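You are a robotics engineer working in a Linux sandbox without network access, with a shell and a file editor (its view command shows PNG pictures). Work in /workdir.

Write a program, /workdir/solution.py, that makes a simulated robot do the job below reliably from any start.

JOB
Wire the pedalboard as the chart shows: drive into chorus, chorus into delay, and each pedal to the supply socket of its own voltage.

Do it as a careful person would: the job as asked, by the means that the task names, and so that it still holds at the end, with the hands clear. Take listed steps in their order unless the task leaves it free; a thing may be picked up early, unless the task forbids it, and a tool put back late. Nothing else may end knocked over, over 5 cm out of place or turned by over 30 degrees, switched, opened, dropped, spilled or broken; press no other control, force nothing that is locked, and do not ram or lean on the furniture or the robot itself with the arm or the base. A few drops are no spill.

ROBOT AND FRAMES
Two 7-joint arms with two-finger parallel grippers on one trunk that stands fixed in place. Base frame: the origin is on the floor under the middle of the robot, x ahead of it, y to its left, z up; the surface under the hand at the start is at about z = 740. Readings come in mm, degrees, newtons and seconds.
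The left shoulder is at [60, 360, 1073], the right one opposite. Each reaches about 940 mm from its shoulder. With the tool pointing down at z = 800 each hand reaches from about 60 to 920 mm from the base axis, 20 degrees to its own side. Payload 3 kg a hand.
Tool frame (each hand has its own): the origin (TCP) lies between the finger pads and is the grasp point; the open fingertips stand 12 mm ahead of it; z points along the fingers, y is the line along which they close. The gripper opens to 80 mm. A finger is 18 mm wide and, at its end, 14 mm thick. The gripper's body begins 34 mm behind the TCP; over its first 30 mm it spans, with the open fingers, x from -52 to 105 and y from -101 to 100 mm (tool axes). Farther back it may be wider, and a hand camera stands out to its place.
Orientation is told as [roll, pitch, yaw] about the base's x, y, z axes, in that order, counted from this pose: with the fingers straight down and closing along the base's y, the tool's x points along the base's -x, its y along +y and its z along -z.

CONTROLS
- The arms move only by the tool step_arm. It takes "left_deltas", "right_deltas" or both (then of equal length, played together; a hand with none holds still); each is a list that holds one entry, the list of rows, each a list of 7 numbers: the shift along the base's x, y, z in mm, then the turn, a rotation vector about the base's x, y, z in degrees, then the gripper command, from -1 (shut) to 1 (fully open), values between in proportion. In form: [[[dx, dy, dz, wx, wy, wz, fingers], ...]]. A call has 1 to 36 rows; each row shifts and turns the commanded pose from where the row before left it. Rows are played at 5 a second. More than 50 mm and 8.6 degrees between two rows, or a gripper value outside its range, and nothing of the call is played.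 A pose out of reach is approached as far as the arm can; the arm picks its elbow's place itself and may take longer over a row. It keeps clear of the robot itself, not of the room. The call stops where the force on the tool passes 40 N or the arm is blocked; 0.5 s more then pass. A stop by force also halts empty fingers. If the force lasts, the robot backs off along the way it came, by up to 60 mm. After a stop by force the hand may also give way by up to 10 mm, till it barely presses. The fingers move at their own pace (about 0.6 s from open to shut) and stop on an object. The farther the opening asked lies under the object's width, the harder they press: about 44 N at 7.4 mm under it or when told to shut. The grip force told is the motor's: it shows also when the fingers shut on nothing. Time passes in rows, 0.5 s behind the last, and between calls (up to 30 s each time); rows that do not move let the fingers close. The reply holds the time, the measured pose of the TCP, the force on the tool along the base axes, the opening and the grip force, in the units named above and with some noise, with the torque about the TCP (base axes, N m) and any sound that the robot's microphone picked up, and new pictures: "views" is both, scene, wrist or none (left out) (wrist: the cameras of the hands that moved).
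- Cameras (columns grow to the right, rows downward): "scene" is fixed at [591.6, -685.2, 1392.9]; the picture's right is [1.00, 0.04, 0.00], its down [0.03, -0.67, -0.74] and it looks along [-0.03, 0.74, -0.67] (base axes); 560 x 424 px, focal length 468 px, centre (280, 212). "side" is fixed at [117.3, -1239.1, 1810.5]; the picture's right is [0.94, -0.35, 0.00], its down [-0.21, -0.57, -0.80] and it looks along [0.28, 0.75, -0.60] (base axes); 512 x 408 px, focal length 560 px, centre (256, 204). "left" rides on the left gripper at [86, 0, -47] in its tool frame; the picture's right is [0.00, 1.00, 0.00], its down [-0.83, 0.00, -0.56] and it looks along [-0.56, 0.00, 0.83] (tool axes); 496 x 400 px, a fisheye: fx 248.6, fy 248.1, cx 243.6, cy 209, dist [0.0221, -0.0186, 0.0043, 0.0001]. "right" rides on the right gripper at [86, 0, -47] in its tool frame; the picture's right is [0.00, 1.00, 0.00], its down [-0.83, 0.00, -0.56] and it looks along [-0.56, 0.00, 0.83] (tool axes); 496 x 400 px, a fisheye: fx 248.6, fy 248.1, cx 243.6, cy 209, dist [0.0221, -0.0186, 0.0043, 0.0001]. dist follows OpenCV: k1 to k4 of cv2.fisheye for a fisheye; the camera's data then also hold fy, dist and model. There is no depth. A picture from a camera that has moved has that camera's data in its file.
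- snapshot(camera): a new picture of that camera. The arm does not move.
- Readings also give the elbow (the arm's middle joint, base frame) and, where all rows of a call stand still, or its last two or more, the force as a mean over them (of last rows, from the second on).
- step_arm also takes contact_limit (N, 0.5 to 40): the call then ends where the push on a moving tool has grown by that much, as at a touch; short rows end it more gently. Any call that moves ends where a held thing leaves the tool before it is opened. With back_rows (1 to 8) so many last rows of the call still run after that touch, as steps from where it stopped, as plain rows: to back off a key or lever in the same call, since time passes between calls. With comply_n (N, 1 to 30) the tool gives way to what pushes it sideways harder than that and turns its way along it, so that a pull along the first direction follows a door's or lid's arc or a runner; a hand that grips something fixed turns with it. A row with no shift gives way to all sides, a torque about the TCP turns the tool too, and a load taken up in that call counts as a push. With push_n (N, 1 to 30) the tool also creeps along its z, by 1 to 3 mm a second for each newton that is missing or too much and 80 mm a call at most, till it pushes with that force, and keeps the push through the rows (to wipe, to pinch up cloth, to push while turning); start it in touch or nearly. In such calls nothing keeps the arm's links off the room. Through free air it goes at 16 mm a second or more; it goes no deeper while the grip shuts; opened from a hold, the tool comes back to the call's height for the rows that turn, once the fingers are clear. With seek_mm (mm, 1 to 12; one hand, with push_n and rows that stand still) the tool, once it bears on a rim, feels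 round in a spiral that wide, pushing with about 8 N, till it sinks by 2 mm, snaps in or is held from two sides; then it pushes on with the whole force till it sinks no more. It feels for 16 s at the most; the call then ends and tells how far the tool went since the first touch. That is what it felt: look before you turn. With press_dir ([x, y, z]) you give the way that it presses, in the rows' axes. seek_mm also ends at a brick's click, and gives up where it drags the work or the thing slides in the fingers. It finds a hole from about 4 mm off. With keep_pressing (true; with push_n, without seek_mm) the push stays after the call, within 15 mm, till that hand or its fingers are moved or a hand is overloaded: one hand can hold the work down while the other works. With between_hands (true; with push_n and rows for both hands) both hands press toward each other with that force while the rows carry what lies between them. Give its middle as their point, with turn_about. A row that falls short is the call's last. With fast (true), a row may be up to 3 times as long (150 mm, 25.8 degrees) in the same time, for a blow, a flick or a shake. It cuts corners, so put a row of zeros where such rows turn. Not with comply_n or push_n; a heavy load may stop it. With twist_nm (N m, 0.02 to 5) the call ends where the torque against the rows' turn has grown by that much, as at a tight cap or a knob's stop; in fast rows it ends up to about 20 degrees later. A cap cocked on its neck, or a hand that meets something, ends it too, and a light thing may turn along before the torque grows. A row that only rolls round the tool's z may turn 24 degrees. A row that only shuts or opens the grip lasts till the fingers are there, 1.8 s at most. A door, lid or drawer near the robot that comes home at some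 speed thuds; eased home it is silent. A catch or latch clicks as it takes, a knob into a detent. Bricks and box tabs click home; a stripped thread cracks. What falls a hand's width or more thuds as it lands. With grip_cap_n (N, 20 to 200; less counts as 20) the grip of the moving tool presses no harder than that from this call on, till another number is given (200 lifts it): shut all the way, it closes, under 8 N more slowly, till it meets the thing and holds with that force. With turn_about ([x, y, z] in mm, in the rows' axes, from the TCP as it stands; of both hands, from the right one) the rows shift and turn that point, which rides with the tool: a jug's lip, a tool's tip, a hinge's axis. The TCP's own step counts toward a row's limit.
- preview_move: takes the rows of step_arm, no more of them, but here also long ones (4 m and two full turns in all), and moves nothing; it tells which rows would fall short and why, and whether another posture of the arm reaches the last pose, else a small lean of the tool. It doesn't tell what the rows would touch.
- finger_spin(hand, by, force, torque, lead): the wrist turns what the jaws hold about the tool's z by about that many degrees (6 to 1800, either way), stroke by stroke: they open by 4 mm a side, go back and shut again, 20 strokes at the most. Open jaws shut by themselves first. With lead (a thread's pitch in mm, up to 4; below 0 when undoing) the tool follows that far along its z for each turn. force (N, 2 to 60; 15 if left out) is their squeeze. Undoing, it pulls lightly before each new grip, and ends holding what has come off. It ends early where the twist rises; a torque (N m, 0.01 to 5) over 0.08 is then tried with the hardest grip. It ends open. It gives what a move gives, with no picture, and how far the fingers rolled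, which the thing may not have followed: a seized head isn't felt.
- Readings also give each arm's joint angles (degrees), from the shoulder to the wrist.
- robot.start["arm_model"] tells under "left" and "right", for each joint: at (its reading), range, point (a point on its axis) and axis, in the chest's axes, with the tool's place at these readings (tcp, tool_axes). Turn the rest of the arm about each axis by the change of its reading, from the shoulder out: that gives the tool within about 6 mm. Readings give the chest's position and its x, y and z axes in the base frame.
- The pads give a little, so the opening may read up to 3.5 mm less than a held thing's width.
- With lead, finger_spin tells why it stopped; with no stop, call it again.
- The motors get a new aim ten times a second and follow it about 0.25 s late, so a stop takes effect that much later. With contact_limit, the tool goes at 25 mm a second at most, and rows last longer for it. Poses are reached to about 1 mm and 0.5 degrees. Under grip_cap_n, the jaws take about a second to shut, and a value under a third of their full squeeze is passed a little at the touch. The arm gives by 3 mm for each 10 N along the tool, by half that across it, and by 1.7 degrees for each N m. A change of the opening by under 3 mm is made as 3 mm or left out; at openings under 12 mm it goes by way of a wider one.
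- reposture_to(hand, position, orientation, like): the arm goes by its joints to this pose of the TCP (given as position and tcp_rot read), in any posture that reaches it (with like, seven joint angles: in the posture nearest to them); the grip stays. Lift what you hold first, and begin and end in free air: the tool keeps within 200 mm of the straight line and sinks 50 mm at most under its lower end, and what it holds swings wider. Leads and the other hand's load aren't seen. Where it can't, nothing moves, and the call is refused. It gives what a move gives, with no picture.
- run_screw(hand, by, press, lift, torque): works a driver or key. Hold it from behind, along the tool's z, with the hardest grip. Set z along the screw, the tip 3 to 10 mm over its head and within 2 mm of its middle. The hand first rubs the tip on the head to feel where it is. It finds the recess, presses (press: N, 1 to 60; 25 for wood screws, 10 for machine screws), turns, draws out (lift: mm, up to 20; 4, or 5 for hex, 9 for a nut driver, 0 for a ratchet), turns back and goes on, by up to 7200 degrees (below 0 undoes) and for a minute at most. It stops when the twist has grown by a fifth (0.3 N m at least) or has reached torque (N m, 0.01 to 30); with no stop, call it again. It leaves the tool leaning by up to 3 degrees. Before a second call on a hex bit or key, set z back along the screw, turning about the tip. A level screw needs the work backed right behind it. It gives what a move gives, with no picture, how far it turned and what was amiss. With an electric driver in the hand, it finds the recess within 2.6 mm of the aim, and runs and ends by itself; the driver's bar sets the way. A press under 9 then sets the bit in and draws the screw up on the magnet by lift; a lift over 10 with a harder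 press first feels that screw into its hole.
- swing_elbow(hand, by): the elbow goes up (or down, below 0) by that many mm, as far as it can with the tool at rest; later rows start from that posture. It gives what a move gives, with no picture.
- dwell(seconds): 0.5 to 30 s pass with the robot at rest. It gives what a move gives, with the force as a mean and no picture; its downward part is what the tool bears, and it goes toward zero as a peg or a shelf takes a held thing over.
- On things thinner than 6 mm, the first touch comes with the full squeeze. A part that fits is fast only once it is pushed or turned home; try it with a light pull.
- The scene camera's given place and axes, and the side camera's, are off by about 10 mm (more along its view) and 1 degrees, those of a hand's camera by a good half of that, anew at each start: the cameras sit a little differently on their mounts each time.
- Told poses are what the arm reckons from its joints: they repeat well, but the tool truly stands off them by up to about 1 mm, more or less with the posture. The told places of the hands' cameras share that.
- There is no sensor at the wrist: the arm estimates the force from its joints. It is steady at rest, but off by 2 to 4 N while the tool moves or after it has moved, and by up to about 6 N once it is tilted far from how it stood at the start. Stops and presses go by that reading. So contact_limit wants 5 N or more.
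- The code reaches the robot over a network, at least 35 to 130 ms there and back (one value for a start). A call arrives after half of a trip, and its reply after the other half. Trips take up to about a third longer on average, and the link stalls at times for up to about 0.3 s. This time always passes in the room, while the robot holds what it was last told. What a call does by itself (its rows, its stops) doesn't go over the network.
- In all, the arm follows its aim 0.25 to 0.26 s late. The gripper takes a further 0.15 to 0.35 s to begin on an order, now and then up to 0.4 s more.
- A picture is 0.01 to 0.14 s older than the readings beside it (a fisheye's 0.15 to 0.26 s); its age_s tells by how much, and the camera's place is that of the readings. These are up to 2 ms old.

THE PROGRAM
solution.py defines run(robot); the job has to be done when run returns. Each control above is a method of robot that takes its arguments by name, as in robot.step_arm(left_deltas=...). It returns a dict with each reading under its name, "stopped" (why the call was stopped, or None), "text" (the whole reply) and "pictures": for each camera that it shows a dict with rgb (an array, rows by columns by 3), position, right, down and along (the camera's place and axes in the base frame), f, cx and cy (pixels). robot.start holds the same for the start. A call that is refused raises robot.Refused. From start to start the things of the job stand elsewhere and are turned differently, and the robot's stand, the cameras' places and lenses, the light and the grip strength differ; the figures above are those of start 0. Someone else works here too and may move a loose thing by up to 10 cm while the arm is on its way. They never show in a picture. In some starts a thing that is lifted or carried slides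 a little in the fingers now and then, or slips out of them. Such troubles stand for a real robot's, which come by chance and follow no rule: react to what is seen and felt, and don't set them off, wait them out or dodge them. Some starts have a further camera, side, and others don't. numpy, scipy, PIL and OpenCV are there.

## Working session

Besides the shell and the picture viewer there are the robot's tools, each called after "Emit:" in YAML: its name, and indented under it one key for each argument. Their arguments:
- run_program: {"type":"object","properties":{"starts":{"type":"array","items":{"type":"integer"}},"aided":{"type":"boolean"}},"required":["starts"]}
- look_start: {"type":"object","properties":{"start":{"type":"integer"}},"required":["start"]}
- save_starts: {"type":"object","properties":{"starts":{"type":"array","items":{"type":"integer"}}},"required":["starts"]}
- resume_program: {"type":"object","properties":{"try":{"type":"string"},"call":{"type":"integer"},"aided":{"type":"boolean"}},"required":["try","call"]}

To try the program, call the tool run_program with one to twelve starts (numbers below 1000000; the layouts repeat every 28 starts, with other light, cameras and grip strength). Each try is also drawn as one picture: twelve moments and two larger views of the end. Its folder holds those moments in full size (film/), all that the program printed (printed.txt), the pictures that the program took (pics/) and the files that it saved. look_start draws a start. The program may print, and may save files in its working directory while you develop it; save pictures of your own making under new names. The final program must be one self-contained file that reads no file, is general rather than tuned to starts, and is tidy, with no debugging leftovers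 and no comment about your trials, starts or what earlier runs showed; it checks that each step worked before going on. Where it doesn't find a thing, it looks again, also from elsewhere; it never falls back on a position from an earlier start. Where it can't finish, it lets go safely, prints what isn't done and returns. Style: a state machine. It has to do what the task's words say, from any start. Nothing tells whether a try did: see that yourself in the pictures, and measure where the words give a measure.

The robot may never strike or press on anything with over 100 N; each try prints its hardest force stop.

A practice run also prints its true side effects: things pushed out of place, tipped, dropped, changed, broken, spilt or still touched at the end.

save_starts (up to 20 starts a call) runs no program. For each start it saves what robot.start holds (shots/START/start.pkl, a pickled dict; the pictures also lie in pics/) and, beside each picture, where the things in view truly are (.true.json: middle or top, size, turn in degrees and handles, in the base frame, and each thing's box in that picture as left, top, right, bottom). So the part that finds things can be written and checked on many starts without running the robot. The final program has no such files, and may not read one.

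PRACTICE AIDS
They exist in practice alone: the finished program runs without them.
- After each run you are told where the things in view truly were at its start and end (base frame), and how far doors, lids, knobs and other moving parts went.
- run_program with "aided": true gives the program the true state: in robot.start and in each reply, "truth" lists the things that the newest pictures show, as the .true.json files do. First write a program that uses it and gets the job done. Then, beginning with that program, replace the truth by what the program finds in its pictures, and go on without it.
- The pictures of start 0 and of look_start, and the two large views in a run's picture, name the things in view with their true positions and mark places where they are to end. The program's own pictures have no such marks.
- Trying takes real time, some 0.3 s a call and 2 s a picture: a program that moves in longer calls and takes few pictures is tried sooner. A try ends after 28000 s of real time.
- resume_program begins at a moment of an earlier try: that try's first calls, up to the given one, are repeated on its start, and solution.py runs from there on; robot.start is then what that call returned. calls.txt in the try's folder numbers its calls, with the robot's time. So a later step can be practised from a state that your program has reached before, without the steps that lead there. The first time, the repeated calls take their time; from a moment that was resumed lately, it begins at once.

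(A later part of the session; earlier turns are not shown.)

```bash
cd /workdir; cat src/a_base.py src/b_board.py
```

```text
"""Wires the pedalboard: two patch leads between the pedals, one power lead per pedal to the supply.

Units are mm, degrees and newtons; positions are in the robot's base frame.
"""
import enum
import functools
import itertools
import math
from dataclasses import dataclass, replace

import cv2
import numpy as np
from scipy import ndimage
from scipy.optimize import least_squares, minimize
from scipy.spatial.transform import Rotation

HANDS = ("left", "right")
SIDE = {"left": 1.0, "right": -1.0}
UP = np.array([0.0, 0.0, 1.0])
TABLE_Z = 740.0
FINGERTIP = 12.0                       # the fingertips stand this far ahead of the TCP
CAMERA_IN_TOOL = np.array([86.0, 0.0, -47.0])
FINGER_SHAPE = ((9, (0, 14), (-10, 12)), (11, (3, 27), (-34, -8)))      # half x, y outward from the pad, z
HAND_SHAPE = (((-20, 20), (-102, 102), (-90, -34)), ((65, 106), (-22, 22), (-90, -45)),
              ((-53, -28), (-22, 22), (-90, -47)))                      # body, camera and connector, in tool axes


class Trouble(Exception):
    """A step went wrong in a way that the job has to react to."""


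def unit(degrees):
    """The level unit vector with this heading."""
    return np.array([math.cos(math.radians(degrees)), math.sin(math.radians(degrees)), 0.0])


def wrap(degrees):
    return (degrees + 180.0) % 360.0 - 180.0


def by_cost(entry):
    return entry[0]


def lattice(*axes):
    return np.array(list(itertools.product(*axes)), float)


def tool_axes(roll=0.0, pitch=0.0, yaw=0.0):
    """The tool's axes, as columns, for an orientation as the robot tells it."""
    return Rotation.from_euler("xyz", [roll, pitch, yaw], degrees=True).as_matrix() @ np.diag([-1.0, 1.0, -1.0])


# ---------------------------------------------------------------- cameras

class View:
    """A picture from a hand camera. `mount` corrects the camera's told place: a shift and a turn in its own axes."""

    def __init__(self, hand, picture, mount, tool_pose, opening):
        self.hand, self.opening = hand, opening
        self.picture = picture  #DEV
        self.tcp, self.tool = tool_pose[:3], tool_axes(*tool_pose[3:])
        self.rgb = np.ascontiguousarray(picture["rgb"])
        u, _, vt = np.linalg.svd(np.stack([picture["right"], picture["down"], picture["along"]], axis=1))
        self.told_axes = u @ vt
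        self.told_position = np.array(picture["position"], float)
        self.focal = np.array([picture["f"], picture.get("fy", picture["f"])])
        self.centre = np.array([picture["cx"], picture["cy"]])
        self.dist = np.array(picture.get("dist", np.zeros(4)), float)
        self.set_mount(mount)

    def set_mount(self, mount):
        self.position = self.told_position + self.told_axes @ mount[:3]
        self.axes = self.told_axes @ Rotation.from_rotvec(mount[3:], degrees=True).as_matrix()

    def _stretch(self, angle):
        k, a2 = self.dist, angle * angle
        return 1 + a2 * (k[0] + a2 * (k[1] + a2 * (k[2] + a2 * k[3])))

    def project(self, points):
        local = (np.asarray(points, float) - self.position) @ self.axes
        radius = np.hypot(local[..., 0], local[..., 1]) + 1e-9
        angle = np.arctan2(radius, local[..., 2])
        return local[..., :2] * (angle * self._stretch(angle) / radius)[..., None] * self.focal + self.centre

    def rays(self, pixels):
        flat = (np.asarray(pixels, float) - self.centre) / self.focal
        radius = np.hypot(flat[..., 0], flat[..., 1]) + 1e-12
        angle = radius
        for _ in range(6):
            angle = radius / self._stretch(angle)
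        local = np.concatenate([flat * (np.sin(angle) / radius)[..., None], np.cos(angle)[..., None]], axis=-1)
        return local @ self.axes.T

    def resample(self, points, image=None):
        """The picture, or an image of its size, as it falls on a grid of points."""
        pixels = self.project(points).astype(np.float32)
        return cv2.remap(self.rgb if image is None else image, pixels[..., 0], pixels[..., 1], cv2.INTER_LINEAR)


def plane_grid(origin, row_step, column_step, rows, columns):
    return (np.asarray(origin, float) + np.arange(rows)[:, None, None] * np.asarray(row_step, float)
            + np.arange(columns)[None, :, None] * np.asarray(column_step, float))


def peaks(score, radius, least):
    """Rows and columns of the local maxima that reach `least`, the best first."""
    top = cv2.dilate(score, np.ones((2 * radius + 1, 2 * radius + 1), np.uint8))
    found = np.argwhere((score >= top) & (score >= least))
    return found[np.argsort(-score[found[:, 0], found[:, 1]])]


# ---------------------------------------------------------------- the board

PEDALS = ("drive", "chorus", "delay")
BOXES = PEDALS + ("supply",)
BOX_HUES = {"drive": (5, 21), "chorus": (88, 128), "delay": (38, 75)}    # as on the chart
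BOX_SATURATION = {"drive": 160, "chorus": 60, "delay": 95}
SOCKET_PITCH = 31.0
SOCKET_HEIGHT = 36.5
LABEL_HEIGHT = 15.0


def colour_mask(rgb, box):
    hsv = cv2.cvtColor(rgb, cv2.COLOR_RGB2HSV)
    low, high = BOX_HUES[box]
    return (hsv[..., 0] >= low) & (hsv[..., 0] <= high) & (hsv[..., 1] >= BOX_SATURATION[box]) & (hsv[..., 2] > 30)


def spot_pedals(views):
    """Rough place of each pedal's middle socket from its colour, or None if a pedal isn't seen."""
    step = 3.0
    grid = plane_grid([400, -600, TABLE_Z + SOCKET_HEIGHT], [step, 0, 0], [0, step, 0], 200, 400)
    places = {}
    for box in PEDALS:
        found = []
        for view in views:
            mask = cv2.morphologyEx(colour_mask(view.resample(grid), box).astype(np.uint8), cv2.MORPH_CLOSE,
                                    np.ones((3, 3), np.uint8))
            count, labels, stats, _ = cv2.connectedComponentsWithStats(mask)
            for label in range(1, count):
                blob = grid[labels == label]
                front = blob[blob[:, 0] < blob[:, 0].min() + 25]
                if 4000 < len(blob) * step ** 2 < 30000 and 70 < np.ptp(front[:, 1]) < 135:
                    place = np.array([blob[:, 0].min() + 10, front[:, 1].mean(), TABLE_Z + SOCKET_HEIGHT])
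                    found.append((np.linalg.norm(place - view.position), place))
        if not found:
            return None
        places[box] = min(found, key=by_cost)[1]
    gaps = [np.linalg.norm(places[a] - places[b]) for a, b in itertools.combinations(PEDALS, 2)]
    return places if 80 < min(gaps) and max(gaps) < 330 else None


def ring_kernel(inner, outer, step):
    reach = int(7.0 / step)
    radius = np.hypot(*np.mgrid[-reach:reach + 1, -reach:reach + 1]) * step
    kernel = np.clip((radius - inner) / step + 0.5, 0, 1) * np.clip((outer - radius) / step + 0.5, 0, 1)
    return (kernel / kernel.sum()).astype(np.float32)


def find_holes(view, middle, along):
    """Dark round holes near the upright plane through `middle` along `along`: (pixel, point, box, strength) each."""
    step, margin = 0.5, 17
    nearest = middle + along * ((view.position - middle) @ along)
    grid = plane_grid(nearest - 220 * along - 36 * UP, step * UP, step * along, 144, 880)
    rgb = view.resample(grid)
    value = rgb.max(axis=2).astype(np.float32)
    core, smooth = (cv2.GaussianBlur(value, (0, 0), sigma / step) for sigma in (1.2, 0.9))
    sectors = np.array([np.roll(smooth, np.round(4.7 / step * unit(a)[:2]).astype(int), (0, 1))
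                        for a in range(0, 360, 45)])
    darkest, brightest = sectors.min(axis=0), sectors.max(axis=0)
    strength = (darkest - core) / (darkest + 8) - 0.25 * (brightest - darkest) / (brightest + 8)
    edge_kernel, around = ring_kernel(3.2, 4.2, step) - ring_kernel(-1, 2.4, step), ring_kernel(5.0, 7.0, step)
    holes = []
    for row, column in peaks(strength[margin:-margin, margin:-margin], 8, 0.07)[:40] + margin:
        near = rgb[row - 14:row + 15, column - 14:column + 15]
        shares = {box: (colour_mask(near, box) * around).sum() for box in PEDALS}
        box = max(PEDALS, key=shares.get)
        if shares[box] < 0.6:
            box = "supply"
            if (np.ptp(near, axis=2) * around).sum() > 0.45 * (darkest[row, column] + 8):
                continue
        edge = cv2.matchTemplate(value[row - 17:row + 18, column - 17:column + 18], edge_kernel, cv2.TM_CCORR)
        weight = np.maximum(edge - 0.8 * edge.max(), 0) + 1e-6
        point = (grid[row - 3:row + 4, column - 3:column + 4] * weight[..., None]).sum(axis=(0, 1)) / weight.sum()
        holes.append((view.project(point), point, box, float(strength[row, column])))
    return holes


def find_socket_rows(holes, along):
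    """For each box the best row of three evenly spaced holes, ordered against `along`, that is from left to right."""
    rows = {}
    for box in BOXES:
        own = sorted((hole for hole in holes if hole[2] == box), key=lambda hole: -hole[1] @ along)[:30]
        best = 0.0
        for trio in itertools.combinations(own, 3):
            a, b, c = (hole[1] for hole in trio)
            strength = min(hole[3] for hole in trio) + 0.3 * sum(hole[3] for hole in trio)
            if (abs(np.linalg.norm(a - c) - 2 * SOCKET_PITCH) < 14 and np.linalg.norm(a + c - 2 * b) < 3.5
                    and abs(a[2] - c[2]) < 7 and strength > best):
                best, rows[box] = strength, trio
    return rows


def locate_row(view, trio):
    """Where the middle hole of a level row is, judged by how wide the row looks."""
    a, b, c = view.rays([hole[0] for hole in trio])
    width = np.linalg.norm(a / a[2] - c / c[2])
    return view.position - b / b[2] * 2 * SOCKET_PITCH / width


class Board:
    """The row of boxes. Its frame: `inward` points into the sockets, `along` to the left along the faces."""

    def __init__(self, origin, yaw, offsets):
        self.origin, self.yaw, self.offsets = np.array(origin, float), float(yaw), dict(offsets)
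        self.inward, self.along = unit(yaw), unit(yaw + 90)

    def socket(self, box, index):
        """The mouth of a socket; index 0 is the box's left one."""
        return self.origin + self.along * self.left((box, index))

    def place(self, out, left, z):
        """The point `out` in front of the faces and `left` of the origin."""
        point = self.origin - out * self.inward + left * self.along
        return np.array([point[0], point[1], z])

    def coordinates(self, points):
        offset = np.asarray(points, float)[..., :2] - self.origin[:2]
        return -offset @ self.inward[:2], offset @ self.along[:2]

    def left(self, socket):
        return self.offsets[socket[0]] + (1 - socket[1]) * SOCKET_PITCH

    def span(self):
        """From where to where along the board the boxes stand."""
        ends = [self.offsets[box] + side * (54.0 if box == "supply" else 47.0) for box in BOXES for side in (-1, 1)]
        return min(ends), max(ends)

    def middle(self):
        return float(np.mean(self.span()))

    def solids(self, seated):
        """The plate, the boxes, their knobs and the plugs in the sockets `seated`, as ranges of out, left and z."""
        low, high = self.span()
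        plugs = [((0, 38), (left - 7, left + 7), (self.origin[2] - 7, self.origin[2] + 6))
                 for left in map(self.left, seated)]
        return plugs + [((-135, 2.5), (low - 11, high + 11), (TABLE_Z + 11, TABLE_Z + 25)),
                        ((-120, 0), (low, high), (TABLE_Z + 25, TABLE_Z + 64)),
                        ((-120, -24), (low, high), (TABLE_Z + 25, TABLE_Z + 77))]


def adjust(sightings, board, mounts):
    """Fits the board and both camera mounts to sightings (view, box, index, pixel).

    Returns the board, the mounts and each sighting's error in pixels.
    """
    by_view = {}
    for number, (view, *_) in enumerate(sightings):
        by_view.setdefault(id(view), (view, []))[1].append(number)
    pixels = np.array([sighting[3] for sighting in sightings])
    which = np.array([BOXES.index(sighting[1]) for sighting in sightings])
    within = np.array([(1 - sighting[2]) * SOCKET_PITCH for sighting in sightings])
    first_offsets = np.array([board.offsets[box] for box in BOXES])

    def unpack(x):
        origin = board.origin + x[12] * board.inward + x[13] * UP
        return Board(origin, x[14], zip(BOXES, x[15:])), {"left": x[:6], "right": x[6:12]}

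    def errors(x):
        trial, trial_mounts = unpack(x)
        points = trial.origin + (x[15:][which] + within)[:, None] * trial.along
        found = np.empty_like(pixels)
        for view, numbers in by_view.values():
            view.set_mount(trial_mounts[view.hand])
            found[numbers] = view.project(points[numbers])
        return found - pixels

    def residuals(x):
        return np.concatenate([errors(x).ravel(), x[:12] / np.tile([12, 12, 20, 1.5, 1.5, 1.5], 2),
                               (x[15:] - first_offsets) / 500])

    x = np.concatenate([mounts["left"], mounts["right"], [0, 0, board.yaw], first_offsets])
    x = least_squares(residuals, x, loss="soft_l1", f_scale=3.0, max_nfev=25).x
    x = least_squares(residuals, x, loss="cauchy", f_scale=1.0, max_nfev=25).x
    return *unpack(x), np.linalg.norm(errors(x), axis=1)



def label_picture(views, board, box, index):
    """The white print over a socket, seen straight on, from the view that faces it best."""
    middle = board.socket(box, index) + LABEL_HEIGHT * UP

    def clearness(view):
        offset = middle - view.position
        column, row = view.project(middle)
        in_sight = 40 < column < view.rgb.shape[1] - 40 and 40 < row < view.centre[1] + 60
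        return in_sight * (offset @ board.inward) / np.linalg.norm(offset) ** 2

    step = 0.33
    grid = plane_grid(middle + 15.5 * board.along + 8.5 * UP, -step * UP, -step * board.along, 52, 94)
    ink = max(views, key=clearness).resample(grid).min(axis=2).astype(np.float32)
    paper, white = np.percentile(ink, [35, 97]).tolist()
    return cv2.GaussianBlur(np.clip((ink - paper) / (white - paper + 1), 0, 1), (0, 0), 1.0)


def read_wiring(views, board):
    """The links that the chart asks for, as (kind of lead, socket, socket), with the sockets told by their labels."""
    labels = {(box, index): label_picture(views, board, box, index) for box in BOXES for index in range(3)}

    def likeness(a, b):
        return max(cv2.matchTemplate(labels[p], labels[q][5:-5, 4:-4], cv2.TM_CCOEFF_NORMED).max()
                   for p, q in ((a, b), (b, a)))

    def breadth(socket):
        return int(labels[socket][8:-8, 10:-10].max(axis=0).sum())

    inputs = {box: min((0, 2), key=lambda index: breadth((box, index))) for box in PEDALS}    # IN is shorter than OUT
    fits = np.array([[likeness((box, 1), ("supply", index)) for index in range(3)] for box in PEDALS])
    totals = sorted((fits[range(3), order].sum(), order) for order in itertools.permutations(range(3)))
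    LOG.labels = (labels, fits, [breadth((box, k)) for box in PEDALS for k in (0, 2)])  #DEV
    if totals[-1][0] - totals[-2][0] < 0.06:
        raise Trouble("the voltages on the labels can't be told apart")
    return ([(PATCH, (a, 2 - inputs[a]), (b, inputs[b])) for a, b in zip(PEDALS, PEDALS[1:])]
            + [(POWER, (box, 1), ("supply", index)) for box, index in zip(PEDALS, totals[-1][1])])
```

```bash
cd /workdir; cat src/c_table.py src/d_held.py
```

```text
# ---------------------------------------------------------------- the leads on the table

@dataclass(frozen=True)
class Kind:
    """The sizes of a kind of lead. A plug is a pin, a round body and a tapered relief, which the cable leaves."""
    name: str
    diameter: float
    pin: float
    cable: float
    gauge: float
    settling: float                    # seconds until a hoisted lead hangs still
    body: float = 27.0
    relief: float = 10.0

    @property
    def nose(self):
        return self.body / 2 + self.pin

    @property
    def heel(self):
        return self.body / 2 + self.relief


PATCH = Kind("patch", diameter=14.0, pin=30.0, cable=190.0, gauge=4.7, settling=5.0)
POWER = Kind("power", diameter=11.0, pin=9.5, cable=450.0, gauge=3.7, settling=14.0)
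UNSEEN_LEAD = 45.0                     # the cost of leaving a lead unexplained, against the costs of traced cables


@dataclass(eq=False)
class Plug:
    """A plug as seen from above: the middle of its body and the heading of its pin."""
    kind: Kind
    centre: np.ndarray
    heading: float
    score: float

    def point(self, ahead):
        return self.centre + ahead * unit(self.heading)[:2]


def outline(view, corners):
    """The convex outline in the picture of a box, given by its eight corners in binary order."""
    blend = np.linspace(0, 1, 5)[:, None]
    edges = [corners[a] + blend * (corners[a | bit] - corners[a]) for a in range(8) for bit in (1, 2, 4)]
    return cv2.convexHull(np.round(view.project(np.concatenate(edges))).astype(np.int32))


def open_sight(view, board, seated):
    """The pixels that show neither the lens's rim, nor the own hand, nor the board with its seated plugs."""
    rows, columns = view.rgb.shape[:2]
    mask = np.zeros((rows, columns), np.uint8)
    cv2.circle(mask, np.round(view.centre).astype(int), int(1.03 * view.focal[0]), 255, -1)
    mask[:2], mask[:, :2], mask[:, -2:], mask[-60:] = 0, 0, 0, 0
    half = view.opening / 2
    for side, (length, breadth, height) in itertools.product((-1, 1), FINGER_SHAPE):
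        corners = lattice((-length - 2, length + 2), side * (half + np.add(breadth, (-3, 3))), np.add(height, (-2, 3)))
        cv2.fillConvexPoly(mask, outline(view, view.tcp + corners @ view.tool.T), 0)
    for outs, lefts, heights in board.solids(seated):
        cuts = np.linspace(*lefts, math.ceil(np.ptp(lefts) / 32) + 1)
        for piece in zip(cuts, cuts[1:]):
            corners = np.array([board.place(*corner) for corner in itertools.product(outs, piece, heights)])
            if np.linalg.norm(corners.mean(axis=0)[:2] - view.position[:2]) < 500:
                cv2.fillConvexPoly(mask, outline(view, corners), 0)
    return mask


class Map:
    """A level plane seen from above, pieced together from views: how black and how red it is at each place."""

    def __init__(self, views, board, seated, low, high, step, height):
        self.low, self.step = np.array(low, float), step
        shape = np.ceil((np.array(high) - low) / step).astype(int)
        self.rgb = np.zeros((*shape, 3), np.uint8)  #DEV
        self.black, self.red = np.zeros(shape, np.float32), np.zeros(shape, np.float32)
        nearest = np.full(shape, np.inf, np.float32)
        for view in views:
            first = np.clip((view.position[:2] - 400 - self.low) / step, 0, shape - 1).astype(int)
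            last = np.clip((view.position[:2] + 400 - self.low) / step, first + 1, shape).astype(int)
            window = np.s_[first[0]:last[0], first[1]:last[1]]
            grid = plane_grid([*(self.low + first * step), TABLE_Z + height], [step, 0, 0], [0, step, 0],
                              *(last - first))
            layers = view.resample(grid, np.dstack([view.rgb, open_sight(view, board, seated)]))
            rgb, seen = layers[..., :3], layers[..., 3] > 250
            border = cv2.distanceTransform(seen.astype(np.uint8), cv2.DIST_L2, 3) * step
            distance = np.linalg.norm(grid[..., :2] - view.position[:2], axis=-1) + 25 * np.maximum(12 - border, 0)
            better = seen & (distance < nearest[window])
            self.rgb[window][better] = rgb[better]  #DEV
            for whole, part in zip((nearest, self.black, self.red), (distance, *self._classify(rgb, seen))):
                whole[window][better] = part[better]
        self.seen = np.isfinite(nearest).astype(np.float32)
        self.covered = np.maximum(self.black, self.red)
        self.bulky = cv2.morphologyEx(self.covered, cv2.MORPH_OPEN, self._disc(7))

    def _disc(self, diameter):
        return cv2.getStructuringElement(cv2.MORPH_ELLIPSE, (int(diameter / self.step) | 1,) * 2)

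    def _classify(self, rgb, seen):
        """Black is what has no colour and is much darker than the table right around it, so that shadows don't count."""
        red, green, blue = (cv2.GaussianBlur(rgb[..., k].astype(np.float32), (0, 0), 0.6) for k in range(3))
        level = np.round(green).astype(np.uint8)
        ground = cv2.morphologyEx(cv2.medianBlur(level * seen, 3), cv2.MORPH_CLOSE, self._disc(27)).astype(np.float32)
        floor = cv2.erode(np.where(seen, level, 255).astype(np.uint8), self._disc(FL if self.step < 1 else 7))
        black = np.clip(((ground - green) / np.maximum(ground - floor, 0.4 * ground + 3) - 0.35) / 0.45, 0, 1)
        redness = np.clip(((red - 2 * green + blue) / (red + 20) - 0.05) / 0.4, 0, 1)
        warmth = (red - green * (red[seen].sum() + 1) / (green[seen].sum() + 1)) / (red + 20)
        return black * np.clip(np.minimum(1 - 2 * redness, (0.22 - warmth) / 0.1), 0, 1), redness

    def colour(self, kind):
        return self.red if kind is PATCH else self.black

    def sample(self, layer, points):
        index = (np.asarray(points)[..., :2] - self.low) / self.step
        return ndimage.map_coordinates(layer, np.moveaxis(index, -1, 0), order=1, cval=0.4)

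    def points(self, mask):
        return np.argwhere(mask) * self.step + self.low


def placed(shape, centres, headings):
    """The points of a flat shape for each pair of centre and heading."""
    angle = np.radians(np.asarray(headings, float))[..., None]
    x = shape[:, 0] * np.cos(angle) - shape[:, 1] * np.sin(angle)
    y = shape[:, 0] * np.sin(angle) + shape[:, 1] * np.cos(angle)
    return np.asarray(centres)[..., None, :2] + np.stack([x, y], axis=-1)


def plug_likeness(table, kind, centres, headings, margin):
    """How well a plug's outline fits at these places: its colour inside it, and something else around it."""
    half, radius = kind.body / 2, kind.diameter / 2
    lengthwise = np.linspace(margin - half, half - margin, 6)
    parts = ((lattice(lengthwise, [margin - radius, 0, radius - margin]), 1.0),
             (lattice([-half - 3, -half - 7, -half - 12], [0]), 0.3),
             (lattice(lengthwise, [radius + margin + 0.5]), -0.25),
             (lattice(lengthwise, [-radius - margin - 0.5]), -0.25),
             (lattice([half + margin + 1, half + margin + 5, half + 14], [1.5 - radius, 0, radius - 1.5]), -0.4),
             (lattice([-half - 5, -half - 9], [-radius - 0.5, radius + 0.5]), -0.15))
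    layer = table.colour(kind) + 0.4 * (1 - table.seen)
    return sum(weight * table.sample(layer, placed(shape, centres, headings)).mean(axis=-1)
               for shape, weight in parts) / 1.3


def polish_plug(table, plug, margin):
    """The plug moved to where its outline fits best."""
    centre, heading, score = plug.centre, plug.heading, plug.score
    for size in (1.5, 1.0, 0.6, 0.3):
        steps = np.array(list(itertools.product((-2, -1, 0, 1, 2), repeat=3))) * size
        centres, headings = placed(steps[:, :2], centre, heading), heading + 2.5 * steps[:, 2]
        scores = plug_likeness(table, plug.kind, centres, headings, margin)
        weights = np.exp((scores - scores.max()) / 0.006)
        weights /= weights.sum()
        centre, heading, score = weights @ centres, weights @ headings, scores.max()
    return Plug(plug.kind, centre, wrap(heading), float(score))


def overlap(plug, other):
    x, y = placed((plug.centre - other.centre)[None], [0, 0], -other.heading)[0]
    return abs(x) < plug.kind.body and abs(y) < 0.7 * plug.kind.diameter


def find_plugs(table, kind, margin=2.0, least=0.55):
    """All that looks like a loose plug of this kind, the best first; a doubtful one is listed both ways round."""
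    solid = (table.colour(kind) > 0.5).astype(np.uint8)
    depth = cv2.distanceTransform(solid, cv2.DIST_L2, 5) * table.step
    ridge = depth > cv2.dilate(depth, None) - table.step / 2
    seeds = table.points(ridge & (depth > 0.3 * kind.diameter))
    if not len(seeds):
        return []
    seeds = seeds[np.unique(np.round(seeds / 2.5), axis=0, return_index=True)[1]]
    headings = np.arange(0, 360, 10.0)
    scores = plug_likeness(table, kind, seeds[:, None], headings[None], margin)
    rough, plugs = [], []
    for seed, turn in zip(*np.unravel_index(np.argsort(-scores, axis=None), scores.shape)):
        if scores[seed, turn] < least - 0.12 or len(rough) >= 30:
            break
        if all(np.linalg.norm(seeds[seed] - other.centre) > 12 or abs(wrap(headings[turn] - other.heading)) > 90
               for other in rough):
            rough.append(Plug(kind, seeds[seed], headings[turn], 0.0))
    for plug in sorted((polish_plug(table, plug, margin) for plug in rough), key=lambda plug: -plug.score):
        rivals = [other for other in plugs if overlap(plug, other)]
        if plug.score > least and all(abs(wrap(plug.heading - other.heading)) > 90 and other.score < plug.score + 0.2
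                                      for other in rivals):
            plugs.append(plug)
    return plugs[:20]


def without_parallax(plug, view):
    """Seen from behind or ahead, the end of a round body seems shifted lengthwise."""
    slope = (plug.centre - view.position[:2]) @ unit(plug.heading)[:2] / (view.position[2] - TABLE_Z)
    return Plug(plug.kind, plug.point(-0.35 * plug.kind.diameter * slope), plug.heading, plug.score)


def seat_gap(levels, board, kind, socket):
    """How far a plug stands out of its socket, by where its body ends; None if it is gone.

    `levels` are maps at the sockets' height from different viewpoints: what lies on the table differs between them.
    """
    def share(lengthwise, across, ends):
        points = placed(lattice(lengthwise, across), ends, board.yaw)
        return np.min([level.sample(level.colour(kind), points) for level in levels], axis=0).mean(axis=-1)

    flanks = np.array([-1, 1]) * (kind.diameter / 2 - 1.3)
    trials = lattice(np.arange(-4, kind.pin + 3, 0.5), np.arange(-2, 2.1, 0.5))
    ends = np.array([board.place(kind.body + gap, board.left(socket) + aside, 0) for gap, aside in trials])
    step = share(np.arange(1, 7), flanks, ends) - share(-np.arange(1, 7), flanks, ends)
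    step *= share(np.arange(-8, 14), [0], ends)
    LOG.step = (step.max(), trials[step.argmax()])  #DEV
    return float(trials[step.argmax(), 0]) if step.max() > 0.45 else None


class Trace:
    """All likely courses of the cable that leaves a plug, grown step by step along its colour."""
    STEP = 6.0
    TURNS = np.array([0, -3, 3, -7, 7, -12, 12, -19, 19], float)

    def __init__(self, table, miss, plug, beam=350):
        points, angles, costs = plug.point(-plug.kind.heel)[None], np.array([plug.heading + 180]), np.zeros(1)
        self.layers = [(points, angles, costs, None)]
        for _ in range(int(plug.kind.cable / self.STEP) + 5):
            parents = np.repeat(np.arange(len(costs)), len(self.TURNS))
            turns = np.tile(self.TURNS, len(costs))
            angles = angles[parents] + turns
            strides = self.STEP * np.stack([np.cos(np.radians(angles)), np.sin(np.radians(angles))], axis=1)
            points = points[parents] + strides
            costs = (costs[parents] + (turns / 22) ** 2 + 0.5 * table.sample(miss, points)
                     + 0.5 * table.sample(miss, points - strides / 2))
            order = np.argsort(costs)
            cells = np.round(np.column_stack([points / 2.5, angles % 360 / 8])[order]).astype(np.int64)
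            keep = order[np.sort(np.unique(cells @ [1 << 30, 1 << 10, 1], return_index=True)[1])[:beam]]
            points, angles, costs = points[keep], angles[keep], costs[keep]
            self.layers.append((points, angles, costs, parents[keep]))
            if costs[0] > 0.7 * UNSEEN_LEAD:
                break

    def best(self, closing_cost):
        """The cheapest course, where closing_cost(length, points, headings) is added for ending there."""
        totals = [costs + closing_cost(k * self.STEP, points, angles)
                  for k, (points, angles, costs, _) in enumerate(self.layers)]
        last = int(np.argmin([total.min() for total in totals]))
        index, course = int(totals[last].argmin()), []
        for points, _, _, parents in self.layers[last::-1]:
            course.append(points[index])
            index = None if parents is None else parents[index]
        return float(totals[last].min()), np.array(course[::-1])

    def to_plug(self, plug):
        """Cost and course if the cable ends in this loose plug."""
        def closing(length, points, angles):
            gap = placed(points - plug.point(-plug.kind.heel), [0, 0], -plug.heading)
            return ((gap[:, 1] / 4) ** 2 + (np.maximum(np.abs(gap[:, 0]) - self.STEP, 0) / 4) ** 2
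                    + (wrap(angles - plug.heading) / 35) ** 2 + ((length - gap[:, 0] - plug.kind.cable) / 9) ** 2)
        return self.best(closing)

    def to_socket(self, kind, heel):
        """Cost and course if the cable rises to a seated plug's heel; that raised part isn't traced."""
        def closing(length, points, angles):
            rest, gap = kind.cable - length, heel[:2] - points
            distance, bearing = np.linalg.norm(gap, axis=1), np.degrees(np.arctan2(gap[:, 1], gap[:, 0]))
            return (((distance - 0.85 * rest) / 18) ** 2 + (wrap(angles - bearing) / 50) ** 2
                    + (0.02 * rest if 70 <= rest <= 110 else 1e3))
        return self.best(closing)

    def to_nowhere(self, kind):
        """Cost and course if the cable's other end isn't seen."""
        return self.best(lambda length, *_: 0.3 * abs(kind.cable - length))


def miss_costs(table, kind):
    """What it costs a traced cable to pass each place: nothing on the middle of its colour, little where hidden."""
    own = cv2.GaussianBlur(table.colour(kind), (0, 0), 1.0 / table.step)
    other = table.colour(POWER if kind is PATCH else PATCH)
    cover = np.maximum(cv2.dilate(1 - table.seen, None, iterations=2), 0.9 * cv2.dilate(other, None))
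    return np.minimum(1.6 * np.clip(1 - own / 0.8, 0, 1), 1.6 - 1.25 * cover).astype(np.float32)


@dataclass(eq=False)
class Lead:
    """A loose lead: those of its plugs that are seen, the course of its cable, and how ill all that fits the map."""
    plugs: tuple
    course: np.ndarray
    cost: float


class Tangle:
    """The loose plugs of one kind on a map, and the ways in which cables may join them."""

    def __init__(self, table, kind):
        self.kind, self.plugs = kind, find_plugs(table, kind)
        miss = miss_costs(table, kind)
        self.traces = traces = {plug: Trace(table, miss, plug) for plug in self.plugs}
        leads = [self._lead((plug,), *traces[plug].to_nowhere(kind), 35, 14) for plug in self.plugs]
        for a, b in itertools.combinations(self.plugs, 2):
            if np.linalg.norm(a.centre - b.centre) < kind.cable + 2 * kind.heel + 25 and not overlap(a, b):
                leads.append(self._lead((a, b), *min(traces[a].to_plug(b), traces[b].to_plug(a), key=by_cost), 50))
        self.leads = sorted((lead for lead in leads if lead.cost < UNSEEN_LEAD), key=lambda lead: lead.cost)[:40]

    @staticmethod
    def _lead(plugs, misfit, course, worst_misfit, extra=0.0):
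        return Lead(plugs, course, sum(100 * (0.85 - plug.score) for plug in plugs) + min(misfit, worst_misfit) + extra)

    def explain(self, count, taken=(), start=0):
        """The least cost of so many loose leads that share no plug with each other or with `taken`, and those leads."""
        best = (count * UNSEEN_LEAD, [])
        for number, lead in enumerate(self.leads[start:] if count else (), start):
            if not any(overlap(plug, other) for plug in lead.plugs for other in taken):
                cost, others = self.explain(count - 1, taken + lead.plugs, number + 1)
                best = min(best, (lead.cost + cost, [lead] + others), key=by_cost)
        return best

    def tethers(self, heel, extra=lambda plug: 0.0):
        """For each plug, the cost of its ending the lead that hangs from the seated plug with this heel."""
        return [(self._lead((plug,), *self.traces[plug].to_socket(self.kind, heel), 35, extra(plug)).cost, plug)
                for plug in self.plugs]

    def tethered_plug(self, heel, other_heels, loose_leads, suspicion):
        """The plug that ends the lead which hangs from the seated plug with this heel; None if that isn't clear.

        The other plugs have to be explained as the ends of the leads that hang from `other_heels` and of `loose_leads`
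        further ones. `suspicion` is an extra cost of taking a plug for the one sought.
        """
        others = [sorted(self.tethers(other), key=by_cost)[:4] for other in other_heels]

        def rest(taken, number=0):
            if number == len(others):
                return self.explain(loose_leads, taken)[0]
            return min([UNSEEN_LEAD + rest(taken, number + 1)]
                       + [cost + rest(taken + (plug,), number + 1) for cost, plug in others[number]
                          if not any(overlap(plug, other) for other in taken)])

        choices = [(UNSEEN_LEAD + rest(()), None)]
        choices += [(cost + rest((plug,)), plug) for cost, plug in self.tethers(heel, suspicion)]
        choices.sort(key=by_cost)
        LOG.choices = choices  #DEV
        least, best = choices[0]
        rivals = [cost for cost, plug in choices[1:] if not (plug and best and overlap(plug, best))]
        return best if min(rivals, default=np.inf) > least + 8 else None


def held_patch_plug(view, middle, tilt):
    """How a patch plug sits in the fingers, from the two red rims of its body.

    Takes a guess at the body's middle in the tool's axes and at the angle by which the pin points up, and returns a
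    better one, or the same if the rims aren't seen.
    """
    red, green, blue = (view.rgb[..., k].astype(np.float32) for k in range(3))
    redness = np.maximum(np.minimum(red - green, red - 2 * green + blue), 4)
    rear, front = np.radians(np.linspace(-50, 10, 7)), np.radians(np.linspace(20, 65, 7))
    around = np.concatenate([rear, np.pi - rear, front, np.pi - front])
    lengthwise = np.repeat([1, -1], len(around) // 2) * (PATCH.body / 2 - 1.7)        # the rims are rounded

    def contrast(image, trials, width):
        tilt = np.radians(trials[:, 3:])
        total = 0.0
        for sign in (1, -1):
            radius = PATCH.diameter / 2 + 0.1 - sign * width
            down = -radius * np.sin(around)
            local = np.stack(np.broadcast_arrays(lengthwise * np.cos(tilt) - down * np.sin(tilt), radius * np.cos(around),
                                                 lengthwise * np.sin(tilt) + down * np.cos(tilt)), axis=-1)
            pixels = view.project(view.tcp + (local + trials[:, None, :3]) @ view.tool.T)
            total += sign * ndimage.map_coordinates(image, [pixels[..., 1], pixels[..., 0]], order=1)
        return total.mean(axis=1)

    def surprise(trials):
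        return 2 * np.log1p(((trials - [*middle, tilt - 1]) / [3, 1, 1.5, 6]) ** 2).sum(axis=1)

    trials = lattice(range(-12, 9), (-1, 0, 1), range(1, 16), range(-27, 19, 3))
    rough = cv2.GaussianBlur(100 * redness / (redness + 25), (0, 0), 2.0)
    best = trials[(contrast(rough, trials, 1.2) - surprise(trials)).argmax()]
    smooth = cv2.GaussianBlur(redness, (0, 0), 0.9)
    fit = minimize(lambda x: (surprise(x[None]) - contrast(smooth, x[None], 0.5))[0], best, method="Nelder-Mead",
                   options={"initial_simplex": best + np.vstack([np.zeros(4), np.diag([1, 0.5, 1, 2])])})
    LOG.fit = fit.fun  #DEV
    return (fit.x[:3] * [1, 0, 1], fit.x[3] + 1.0) if -fit.fun > 8 else (middle, tilt)
```

```bash
cd /workdir; cat src/e_rig.py src/f_survey.py src/z_dev.py
```

```text
# ---------------------------------------------------------------- the arms

WRIST_BACK, WRIST_ASIDE = 207.0, 88.0      # the wrist's centre, from the TCP: along the tool and across it
ARM_STRETCH = (235.0, 712.0)               # from the shoulder to the wrist's centre


def pose(position, yaw=0.0, pitch=0.0, roll=0.0):
    """A tool pose as six numbers. The yaw isn't wrapped, so it also tells which way round the wrist stands."""
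    return np.array([*position, roll, pitch, yaw], float)


def camera_pose(position, yaw=0.0, pitch=0.0, roll=0.0):
    """The tool pose that puts the hand's camera at this position."""
    return pose(np.asarray(position, float) - tool_axes(roll, pitch, yaw) @ CAMERA_IN_TOOL, yaw, pitch, roll)


def shifted(start, shift):
    return start + np.concatenate([shift, np.zeros(3)])


def at_height(start, z):
    return shifted(start, (z - start[2]) * UP)


class Rig:
    """Moves the two arms through poses and takes their pictures."""

    def __init__(self, robot):
        self.robot = robot
        self.reading = robot.start
        self.mounts = {hand: np.zeros(6) for hand in HANDS}
        self.winding = {hand: self.reading[hand + "_tcp_rot"][2] for hand in HANDS}
        self.opening = {hand: 80.0 for hand in HANDS}
        self.sounds = ""
        model = robot.start["arm_model"]
        self.shoulder = {hand: np.add(self.reading["chest position"], model[hand]["point"][0]) for hand in HANDS}
        self.wrist_range = {hand: sorted(SIDE[hand] * np.array(model[hand]["range"][-1])) for hand in HANDS}

    def pose(self, hand):
        roll, pitch, yaw = self.reading[hand + "_tcp_rot"]
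        return pose(self.reading[hand + "_position"], self.winding[hand] + wrap(yaw - self.winding[hand]), pitch, roll)

    def width(self, hand):
        return self.reading[hand + "_width"]

    def _note(self, reply):
        self.reading = reply
        self.sounds += " " + str(reply.get("heard") or "")

    def heard(self, sound):
        """Whether this sound was heard since it was last asked for."""
        found, self.sounds = sound in self.sounds, self.sounds.replace(sound, "")
        return found

    def _posture(self, hand, target):
        """How far the arm is stretched at this pose, and in which direction."""
        approach = tool_axes(*target[3:])[:, 2]
        wrist = target[:3] - WRIST_BACK * approach - self.shoulder[hand]
        across = wrist - approach * (wrist @ approach)
        return (np.linalg.norm(wrist - WRIST_ASIDE * across / np.linalg.norm(across)),
                math.degrees(math.atan2(wrist[1], wrist[0])))

    def yaw_range(self, hand, target):
        bearing = self._posture(hand, target)[1]
        return bearing + self.wrist_range[hand][0] + 3, bearing + self.wrist_range[hand][1] - 3

    def strain(self, hand, *targets):
        """A cost that grows near the arm's limits and is infinite beyond them."""
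        total = 0.0
        for target in targets:
            stretch, (low, high) = self._posture(hand, target)[0], self.yaw_range(hand, target)
            spare_turn = min(target[5] - low, high - target[5])
            if spare_turn < -1e-6 or not ARM_STRETCH[0] < stretch < ARM_STRETCH[1]:
                return np.inf
            total += max(stretch - ARM_STRETCH[1] + 35, 0) / 7 + max(25 - spare_turn, 0) / 6
        return total

    def _rows(self, hand, poses):
        rows = []
        for before, after in zip(poses, poses[1:]):
            turn = Rotation.from_matrix(tool_axes(*after[3:]) @ tool_axes(*before[3:]).T).as_rotvec(degrees=True)
            rows.append([float(x) for x in (*(after[:3] - before[:3]), *turn, self.opening[hand] / 40.0 - 1.0)])
        return rows

    def _trace(self, hand, waypoints, stride, turn):
        """Poses one row apart along straight lines through the waypoints."""
        poses = [self.pose(hand)]
        for target in waypoints:
            change = target - poses[-1]
            count = math.ceil(max(np.linalg.norm(change[:3]) / stride, np.linalg.norm(change[3:]) / turn, 1e-6))
            poses += list(np.linspace(poses[-1], target, count + 1)[1:])
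        return poses

    def move(self, paths, stride=45.0, rest=1, **options):
        """Takes each named hand through its waypoints, then rests some rows. Returns why it stopped early, or None."""
        traces = {hand: self._trace(hand, waypoints, stride, 8.0) for hand, waypoints in paths.items()}
        length = max(len(trace) for trace in traces.values()) + rest
        traces = {hand: trace + trace[-1:] * (length - len(trace)) for hand, trace in traces.items()}
        for first in range(0, length - 1, 36):
            pieces = {hand: trace[first:first + 37] for hand, trace in traces.items()}
            deltas = {hand + "_deltas": [self._rows(hand, piece)] for hand, piece in pieces.items()}
            self._note(self.robot.step_arm(**deltas, views="none", **options))
            stopped = self.reading["stopped"]
            for hand, piece in pieces.items():
                gaps = [np.linalg.norm(step[:3] - self.reading[hand + "_position"])
                        + abs(wrap(step[5] - self.reading[hand + "_tcp_rot"][2])) for step in piece]
                if not options and gaps[-1] > 15:
                    stopped = stopped or "the arm fell short"
                self.winding[hand] = piece[int(np.argmin(gaps))][5]
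            LOG.move(self, paths, options, stopped)  #DEV
            if stopped:
                return stopped
        return None

    def travel(self, paths, stride=45.0, rest=1):
        """A move through free air."""
        stopped = self.move(paths, stride, rest)
        if stopped:
            raise Trouble(stopped)

    def straighten_elbow(self, hand):
        """Brings back an elbow that has wandered to the side. The hand must be high in free air."""
        joints, aim = self.reading[hand + "_joint angles"], self.pose(hand)
        if abs(joints[2]) > 11:
            bearing = SIDE[hand] * -self._posture(hand, aim)[1]
            like = [bearing, 20, 0, joints[3], 0, 70, bearing + SIDE[hand] * aim[5]]
            try:
                self._note(self.robot.reposture_to(hand=hand, position=aim[:3].tolist(), like=like,
                                                   orientation=aim[3:].tolist()))
            except self.robot.Refused:
                self._note(self.robot.swing_elbow(hand=hand, by=150))
            if abs(joints[2]) > 30 or abs(self.reading[hand + "_joint angles"][2]) > 9: LOG.say("repost", hand=hand, a=joints, b=self.reading[hand + "_joint angles"])  #DEV

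    def wait(self, seconds):
        self._note(self.robot.dwell(seconds=seconds))

    def set_fingers(self, hand, opening):
        self.opening[hand] = opening
        self.move({hand: []}, rest=5)

    def reaches(self, hand, waypoints):
        """Whether the arm can follow these waypoints from where it stands."""
        rows = self._rows(hand, self._trace(hand, waypoints, 1000.0, 120.0))
        try:
            reply = self.robot.preview_move(**{hand + "_deltas": [rows]})
        except self.robot.Refused:
            return False
        LOG.note("preview", text=reply["text"], hand=hand, waypoints=waypoints)  #DEV
        return "fall short" not in reply["text"]

    def view(self, hand, reply):
        return View(hand, reply["pictures"][hand], self.mounts[hand], self.pose(hand), self.width(hand))

    def look(self, hand):
        reply = self.robot.snapshot(camera=hand)
        self.sounds += " " + str(reply.get("heard") or "")
        view = self.view(hand, reply)
        LOG.look(self, view)  #DEV
        return view

    def look_from(self, poses):
        """Takes the hands to these poses, or as near as they reach, lets them settle and returns their pictures."""
        paths = {}
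        for hand, target in poses.items():
            stretch, bearing = self._posture(hand, target)
            paths[hand] = [shifted(target, -max(stretch - ARM_STRETCH[1] + 10, 0) * unit(bearing))]
        self.travel(paths, rest=4)
        return [self.look(hand) for hand in poses]


# ---------------------------------------------------------------- finding the board

# Camera stands for the calibration, about a socket: (distance in front, height above, yaw, pitch, roll).
CALIBRATION_STANDS = ((140, 135, 0, 0, 0), (135, 135, 42, 0, 0), (135, 135, -42, 0, 0), (105, 165, 0, 25, 0),
                      (135, 140, 0, 5, 22), (135, 140, 0, 5, -22), (165, 110, 0, -15, 0), (125, 92, 0, 0, 0))


def search_pedals(rig):
    """Rough places of the pedals, from the first pictures or else from other viewpoints."""
    views = [rig.view(hand, rig.robot.start) for hand in HANDS]
    for x, y in ((560, 200), (480, 330), (640, 200)):
        places = spot_pedals(views)
        if places:
            return places
        views = rig.look_from({hand: pose([x, SIDE[hand] * y, 1060]) for hand in HANDS})
    return spot_pedals(views)


def first_board(rig, pedals):
    """A first estimate of the board from the rows of sockets, and the views that gave it."""
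    ends = sorted(pedals.values(), key=lambda place: place[1])
    middle = np.mean(ends, axis=0)
    along = unit(90)
    views, places = [], {box: [] for box in BOXES}
    for shift, back in ((-55, 190), (55, 190), (-150, 160), (0, 150)):
        views += rig.look_from({hand: camera_pose(middle + [-back, shift + SIDE[hand] * 165, back])
                                for hand in HANDS})
        for view in views[-2:]:
            for box, trio in find_socket_rows(find_holes(view, middle, along), along).items():
                place = locate_row(view, trio)
                if abs(place[2] - middle[2]) < 30 and abs(place[0] - middle[0]) < 70:
                    places[box].append((np.linalg.norm(place - view.position), place))
        if all(places.values()):
            nearest = {box: min(places[box], key=by_cost)[1] for box in BOXES}
            origin = np.mean(list(nearest.values()), axis=0)
            origin[2] = middle[2]
            line = np.array(list(nearest.values()))
            yaw = -math.degrees(math.atan(np.polyfit(line[:, 1], line[:, 0], 1)[0]))
            return Board(origin, yaw, {box: (nearest[box] - origin) @ unit(yaw + 90) for box in BOXES}), views
    return None, views


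def calibration_views(rig, board):
    """Pictures of the outer boxes from many sides, and a close one of the inner boxes."""
    order = sorted(BOXES, key=board.offsets.get)
    outer, inner = {"left": order[3], "right": order[0]}, {"left": order[2], "right": order[1]}
    views = []
    for out, height, yaw, pitch, roll in CALIBRATION_STANDS:
        stand = -out * unit(board.yaw + yaw) + height * UP - 1.5 * roll * board.along
        views += rig.look_from({hand: camera_pose(board.socket(outer[hand], 1) - SIDE[hand] * 15 * board.along + stand,
                                                  board.yaw + yaw, pitch, roll) for hand in HANDS})
    for hand in HANDS:
        aims = {other: board.socket(outer[other], 1) + SIDE[other] * 50 * board.along for other in HANDS}
        aims[hand] = board.socket(inner[hand], 1) + SIDE[hand] * 25 * board.along
        rig.move({other: [camera_pose(aims[other] - 140 * board.inward + 110 * UP, board.yaw)] for other in HANDS},
                 rest=4)
        views.append(rig.look(hand))
    return views


def calibrate(views, board, mounts):
    """The board and the camera mounts that explain these views, with the errors of the sightings."""
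    sightings = []
    for view in views:
        rows = find_socket_rows(find_holes(view, board.origin, board.along), board.along)
        for box, trio in rows.items():
            if np.linalg.norm(locate_row(view, trio) - board.socket(box, 1)) < 45:
                sightings += [(view, box, index, hole[0]) for index, hole in enumerate(trio)]
    if len(sightings) < 36:
        raise Trouble("too few sockets were seen")
    board, mounts, _ = adjust(sightings, board, mounts)
    sightings = []
    for view in views:
        view.set_mount(mounts[view.hand])
        holes = find_holes(view, board.origin, board.along)
        for box, index in itertools.product(BOXES, range(3)):
            socket = board.socket(box, index)
            if np.linalg.norm(socket - view.position) < 260:
                sightings += [(view, box, index, hole[0]) for hole in holes
                              if hole[2] == box and np.linalg.norm(hole[1] - socket) < 3.0]
    if any(sum(view.hand == hand for view, *_ in sightings) < 18 for hand in HANDS):
        raise Trouble("the sightings of the sockets don't agree")
    return adjust(sightings, board, mounts)



import pickle, time
np.set_printoptions(suppress=True,precision=1,linewidth=200)
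class _Log:
    def __init__(s): s.tag=''; s.f=None; s.t0=time.time(); s.truth=None; s.time=0; s.txt=None; s.calls=0
    def _w(s,item):
        if s.f is None: s.f=open('log.pkl','wb')
        pickle.dump(item,s.f); s.f.flush()
    def say(s,name,**kw):
        if s.txt is None: s.txt=open('log.txt','w')
        f=lambda v: '%.1f'%v if isinstance(v,float) else '('+' '.join(map(f,v))+')' if isinstance(v,(tuple,list)) else str(v)
        s.txt.write('%3d %4.0f %4.0f %s %s\n'%(s.calls,s.time,time.time()-s.t0,name,' '.join(k+'='+f(v) for k,v in kw.items()))); s.txt.flush()
    def move(s,rig,paths,options,stopped=None):
        r=rig.reading; s.time=r['time_s']
        s._w(dict(kind='move',tag=s.tag,call=s.calls,paths=paths,options=options,stopped=stopped,reading={k:v for k,v in r.items() if k not in('pictures',)}))
        if r.get('heard') and s.tag!='insert': s.say('HEARD',tag=s.tag,what=r['heard'])
        if stopped and not options: s.say('STOP',tag=s.tag,why=stopped[:150])
    def look(s,rig,view):
        s._w(dict(kind='look',tag=s.tag,call=s.calls,hand=view.hand,picture=view.picture,mount=rig.mounts[view.hand].copy(),pose=rig.pose(view.hand),width=rig.width(view.hand),time=rig.reading['time_s'],truth=s.truth))
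    def note(s,name,**kw):
        s._w(dict(kind='note',name=name,tag=s.tag,call=s.calls,**kw))
        if name=='preview' and 'short' in kw['text']: s.say('preview',t=kw['text'][:110])
    def P(s,p): return '%.0f,%.0f@%.0f:%.2f'%(*p.centre,p.heading,p.score)
    def enough(s): return s.time>900 or s.calls>500
    def survey(s,job,link,free,plugs,wanted):
        ch=s.choices if job.planner.anchor else []
        s.note('survey',link=(link[0].name,*link[1:]),seated=set(job.seated),free=free,untouched=[(p.centre,p.heading) for p in job.untouched],expected=job.expected,setbacks=list(job.setbacks))
        s.say('survey',link=link[0].name,n=len(plugs),plugs=[s.P(p) for p in wanted],costs=[float(c[0]) for c in ch[:3]],exp=job.expected)
    def plan(s,job):
        p=job.plan; g=p.grasp
        if g is None: return s.say('PLAN RAKE',hand=p.hand,a=p.start,b=p.way[0],cost=float(p.cost))
        s.say('PLAN',hand=p.hand,plug=s.P(g.plug),g=(g.ahead,g.skew,g.pitch,g.flip),yaw=float(p.start[5]),to=p.socket or p.way[-1],cost=float(p.cost))
    def close(s,job,found):
        s.note('close',plug=(job.plan.grasp.plug.kind.name,job.plan.grasp.plug.centre,job.plan.grasp.plug.heading))
        s.say('close',found=[s.P(p) for p in found])
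    def resume(s,job,state):
        if job.rig.reading['time_s']<1: return state
        run,call,name=open('/workdir/resume.txt').read().split(); f=open(f'/workdir/runs/{run}/log.pkl','rb'); L=[]
        try:
            while True: L.append(pickle.load(f))
        except EOFError: pass
        n=[e for e in L if e['kind']=='note' and e['name']=='board'][0]; b=n['board']; s._w(n)
        job.board=Board(b['origin'],b['yaw'],b['offsets']); job.rig.mounts=n['mounts']
        job.links=read_wiring([View(e['hand'],e['picture'],n['mounts'][e['hand']],e['pose'],e['width']) for e in L if e['kind']=='look' and e['tag']=='find_board'],job.board)
        nxt=[e for e in L if e['kind']=='note' and e['name'] in('survey','gaps') and e['call']>=int(call)][0]
        job.seated=set(nxt['seated']) if 'seated' in nxt else {g[1] for g in nxt['gaps']}
        job.expected=nxt.get('expected'); job.untouched=[Plug(POWER,c,h,1) for c,h in nxt.get('untouched',[])]
        for e in L:
            if e['kind']=='move' and e['call']<=int(call):
                for h,p in e['paths'].items():
                    if len(p): job.rig.winding[h]=p[-1][5]
        return State[name]
    def end(s): s.say('end',real=time.time()-s.t0,cpu=time.process_time())
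    def wrap(s,robot):
        robot.start.setdefault('arm_model',pickle.load(open('/workdir/shots/0/start.pkl','rb'))['arm_model'])
        class P:
            def __getattr__(_,n):
                f=getattr(robot,n)
                if n not in('snapshot','step_arm','preview_move','reposture_to','swing_elbow','dwell'): return f
                def g(**k):
                    s.calls+=1; r=f(**k)
                    if n=='snapshot': s.truth=r.get('truth')
                    return r
                return g
        return P()
LOG=_Log()
```

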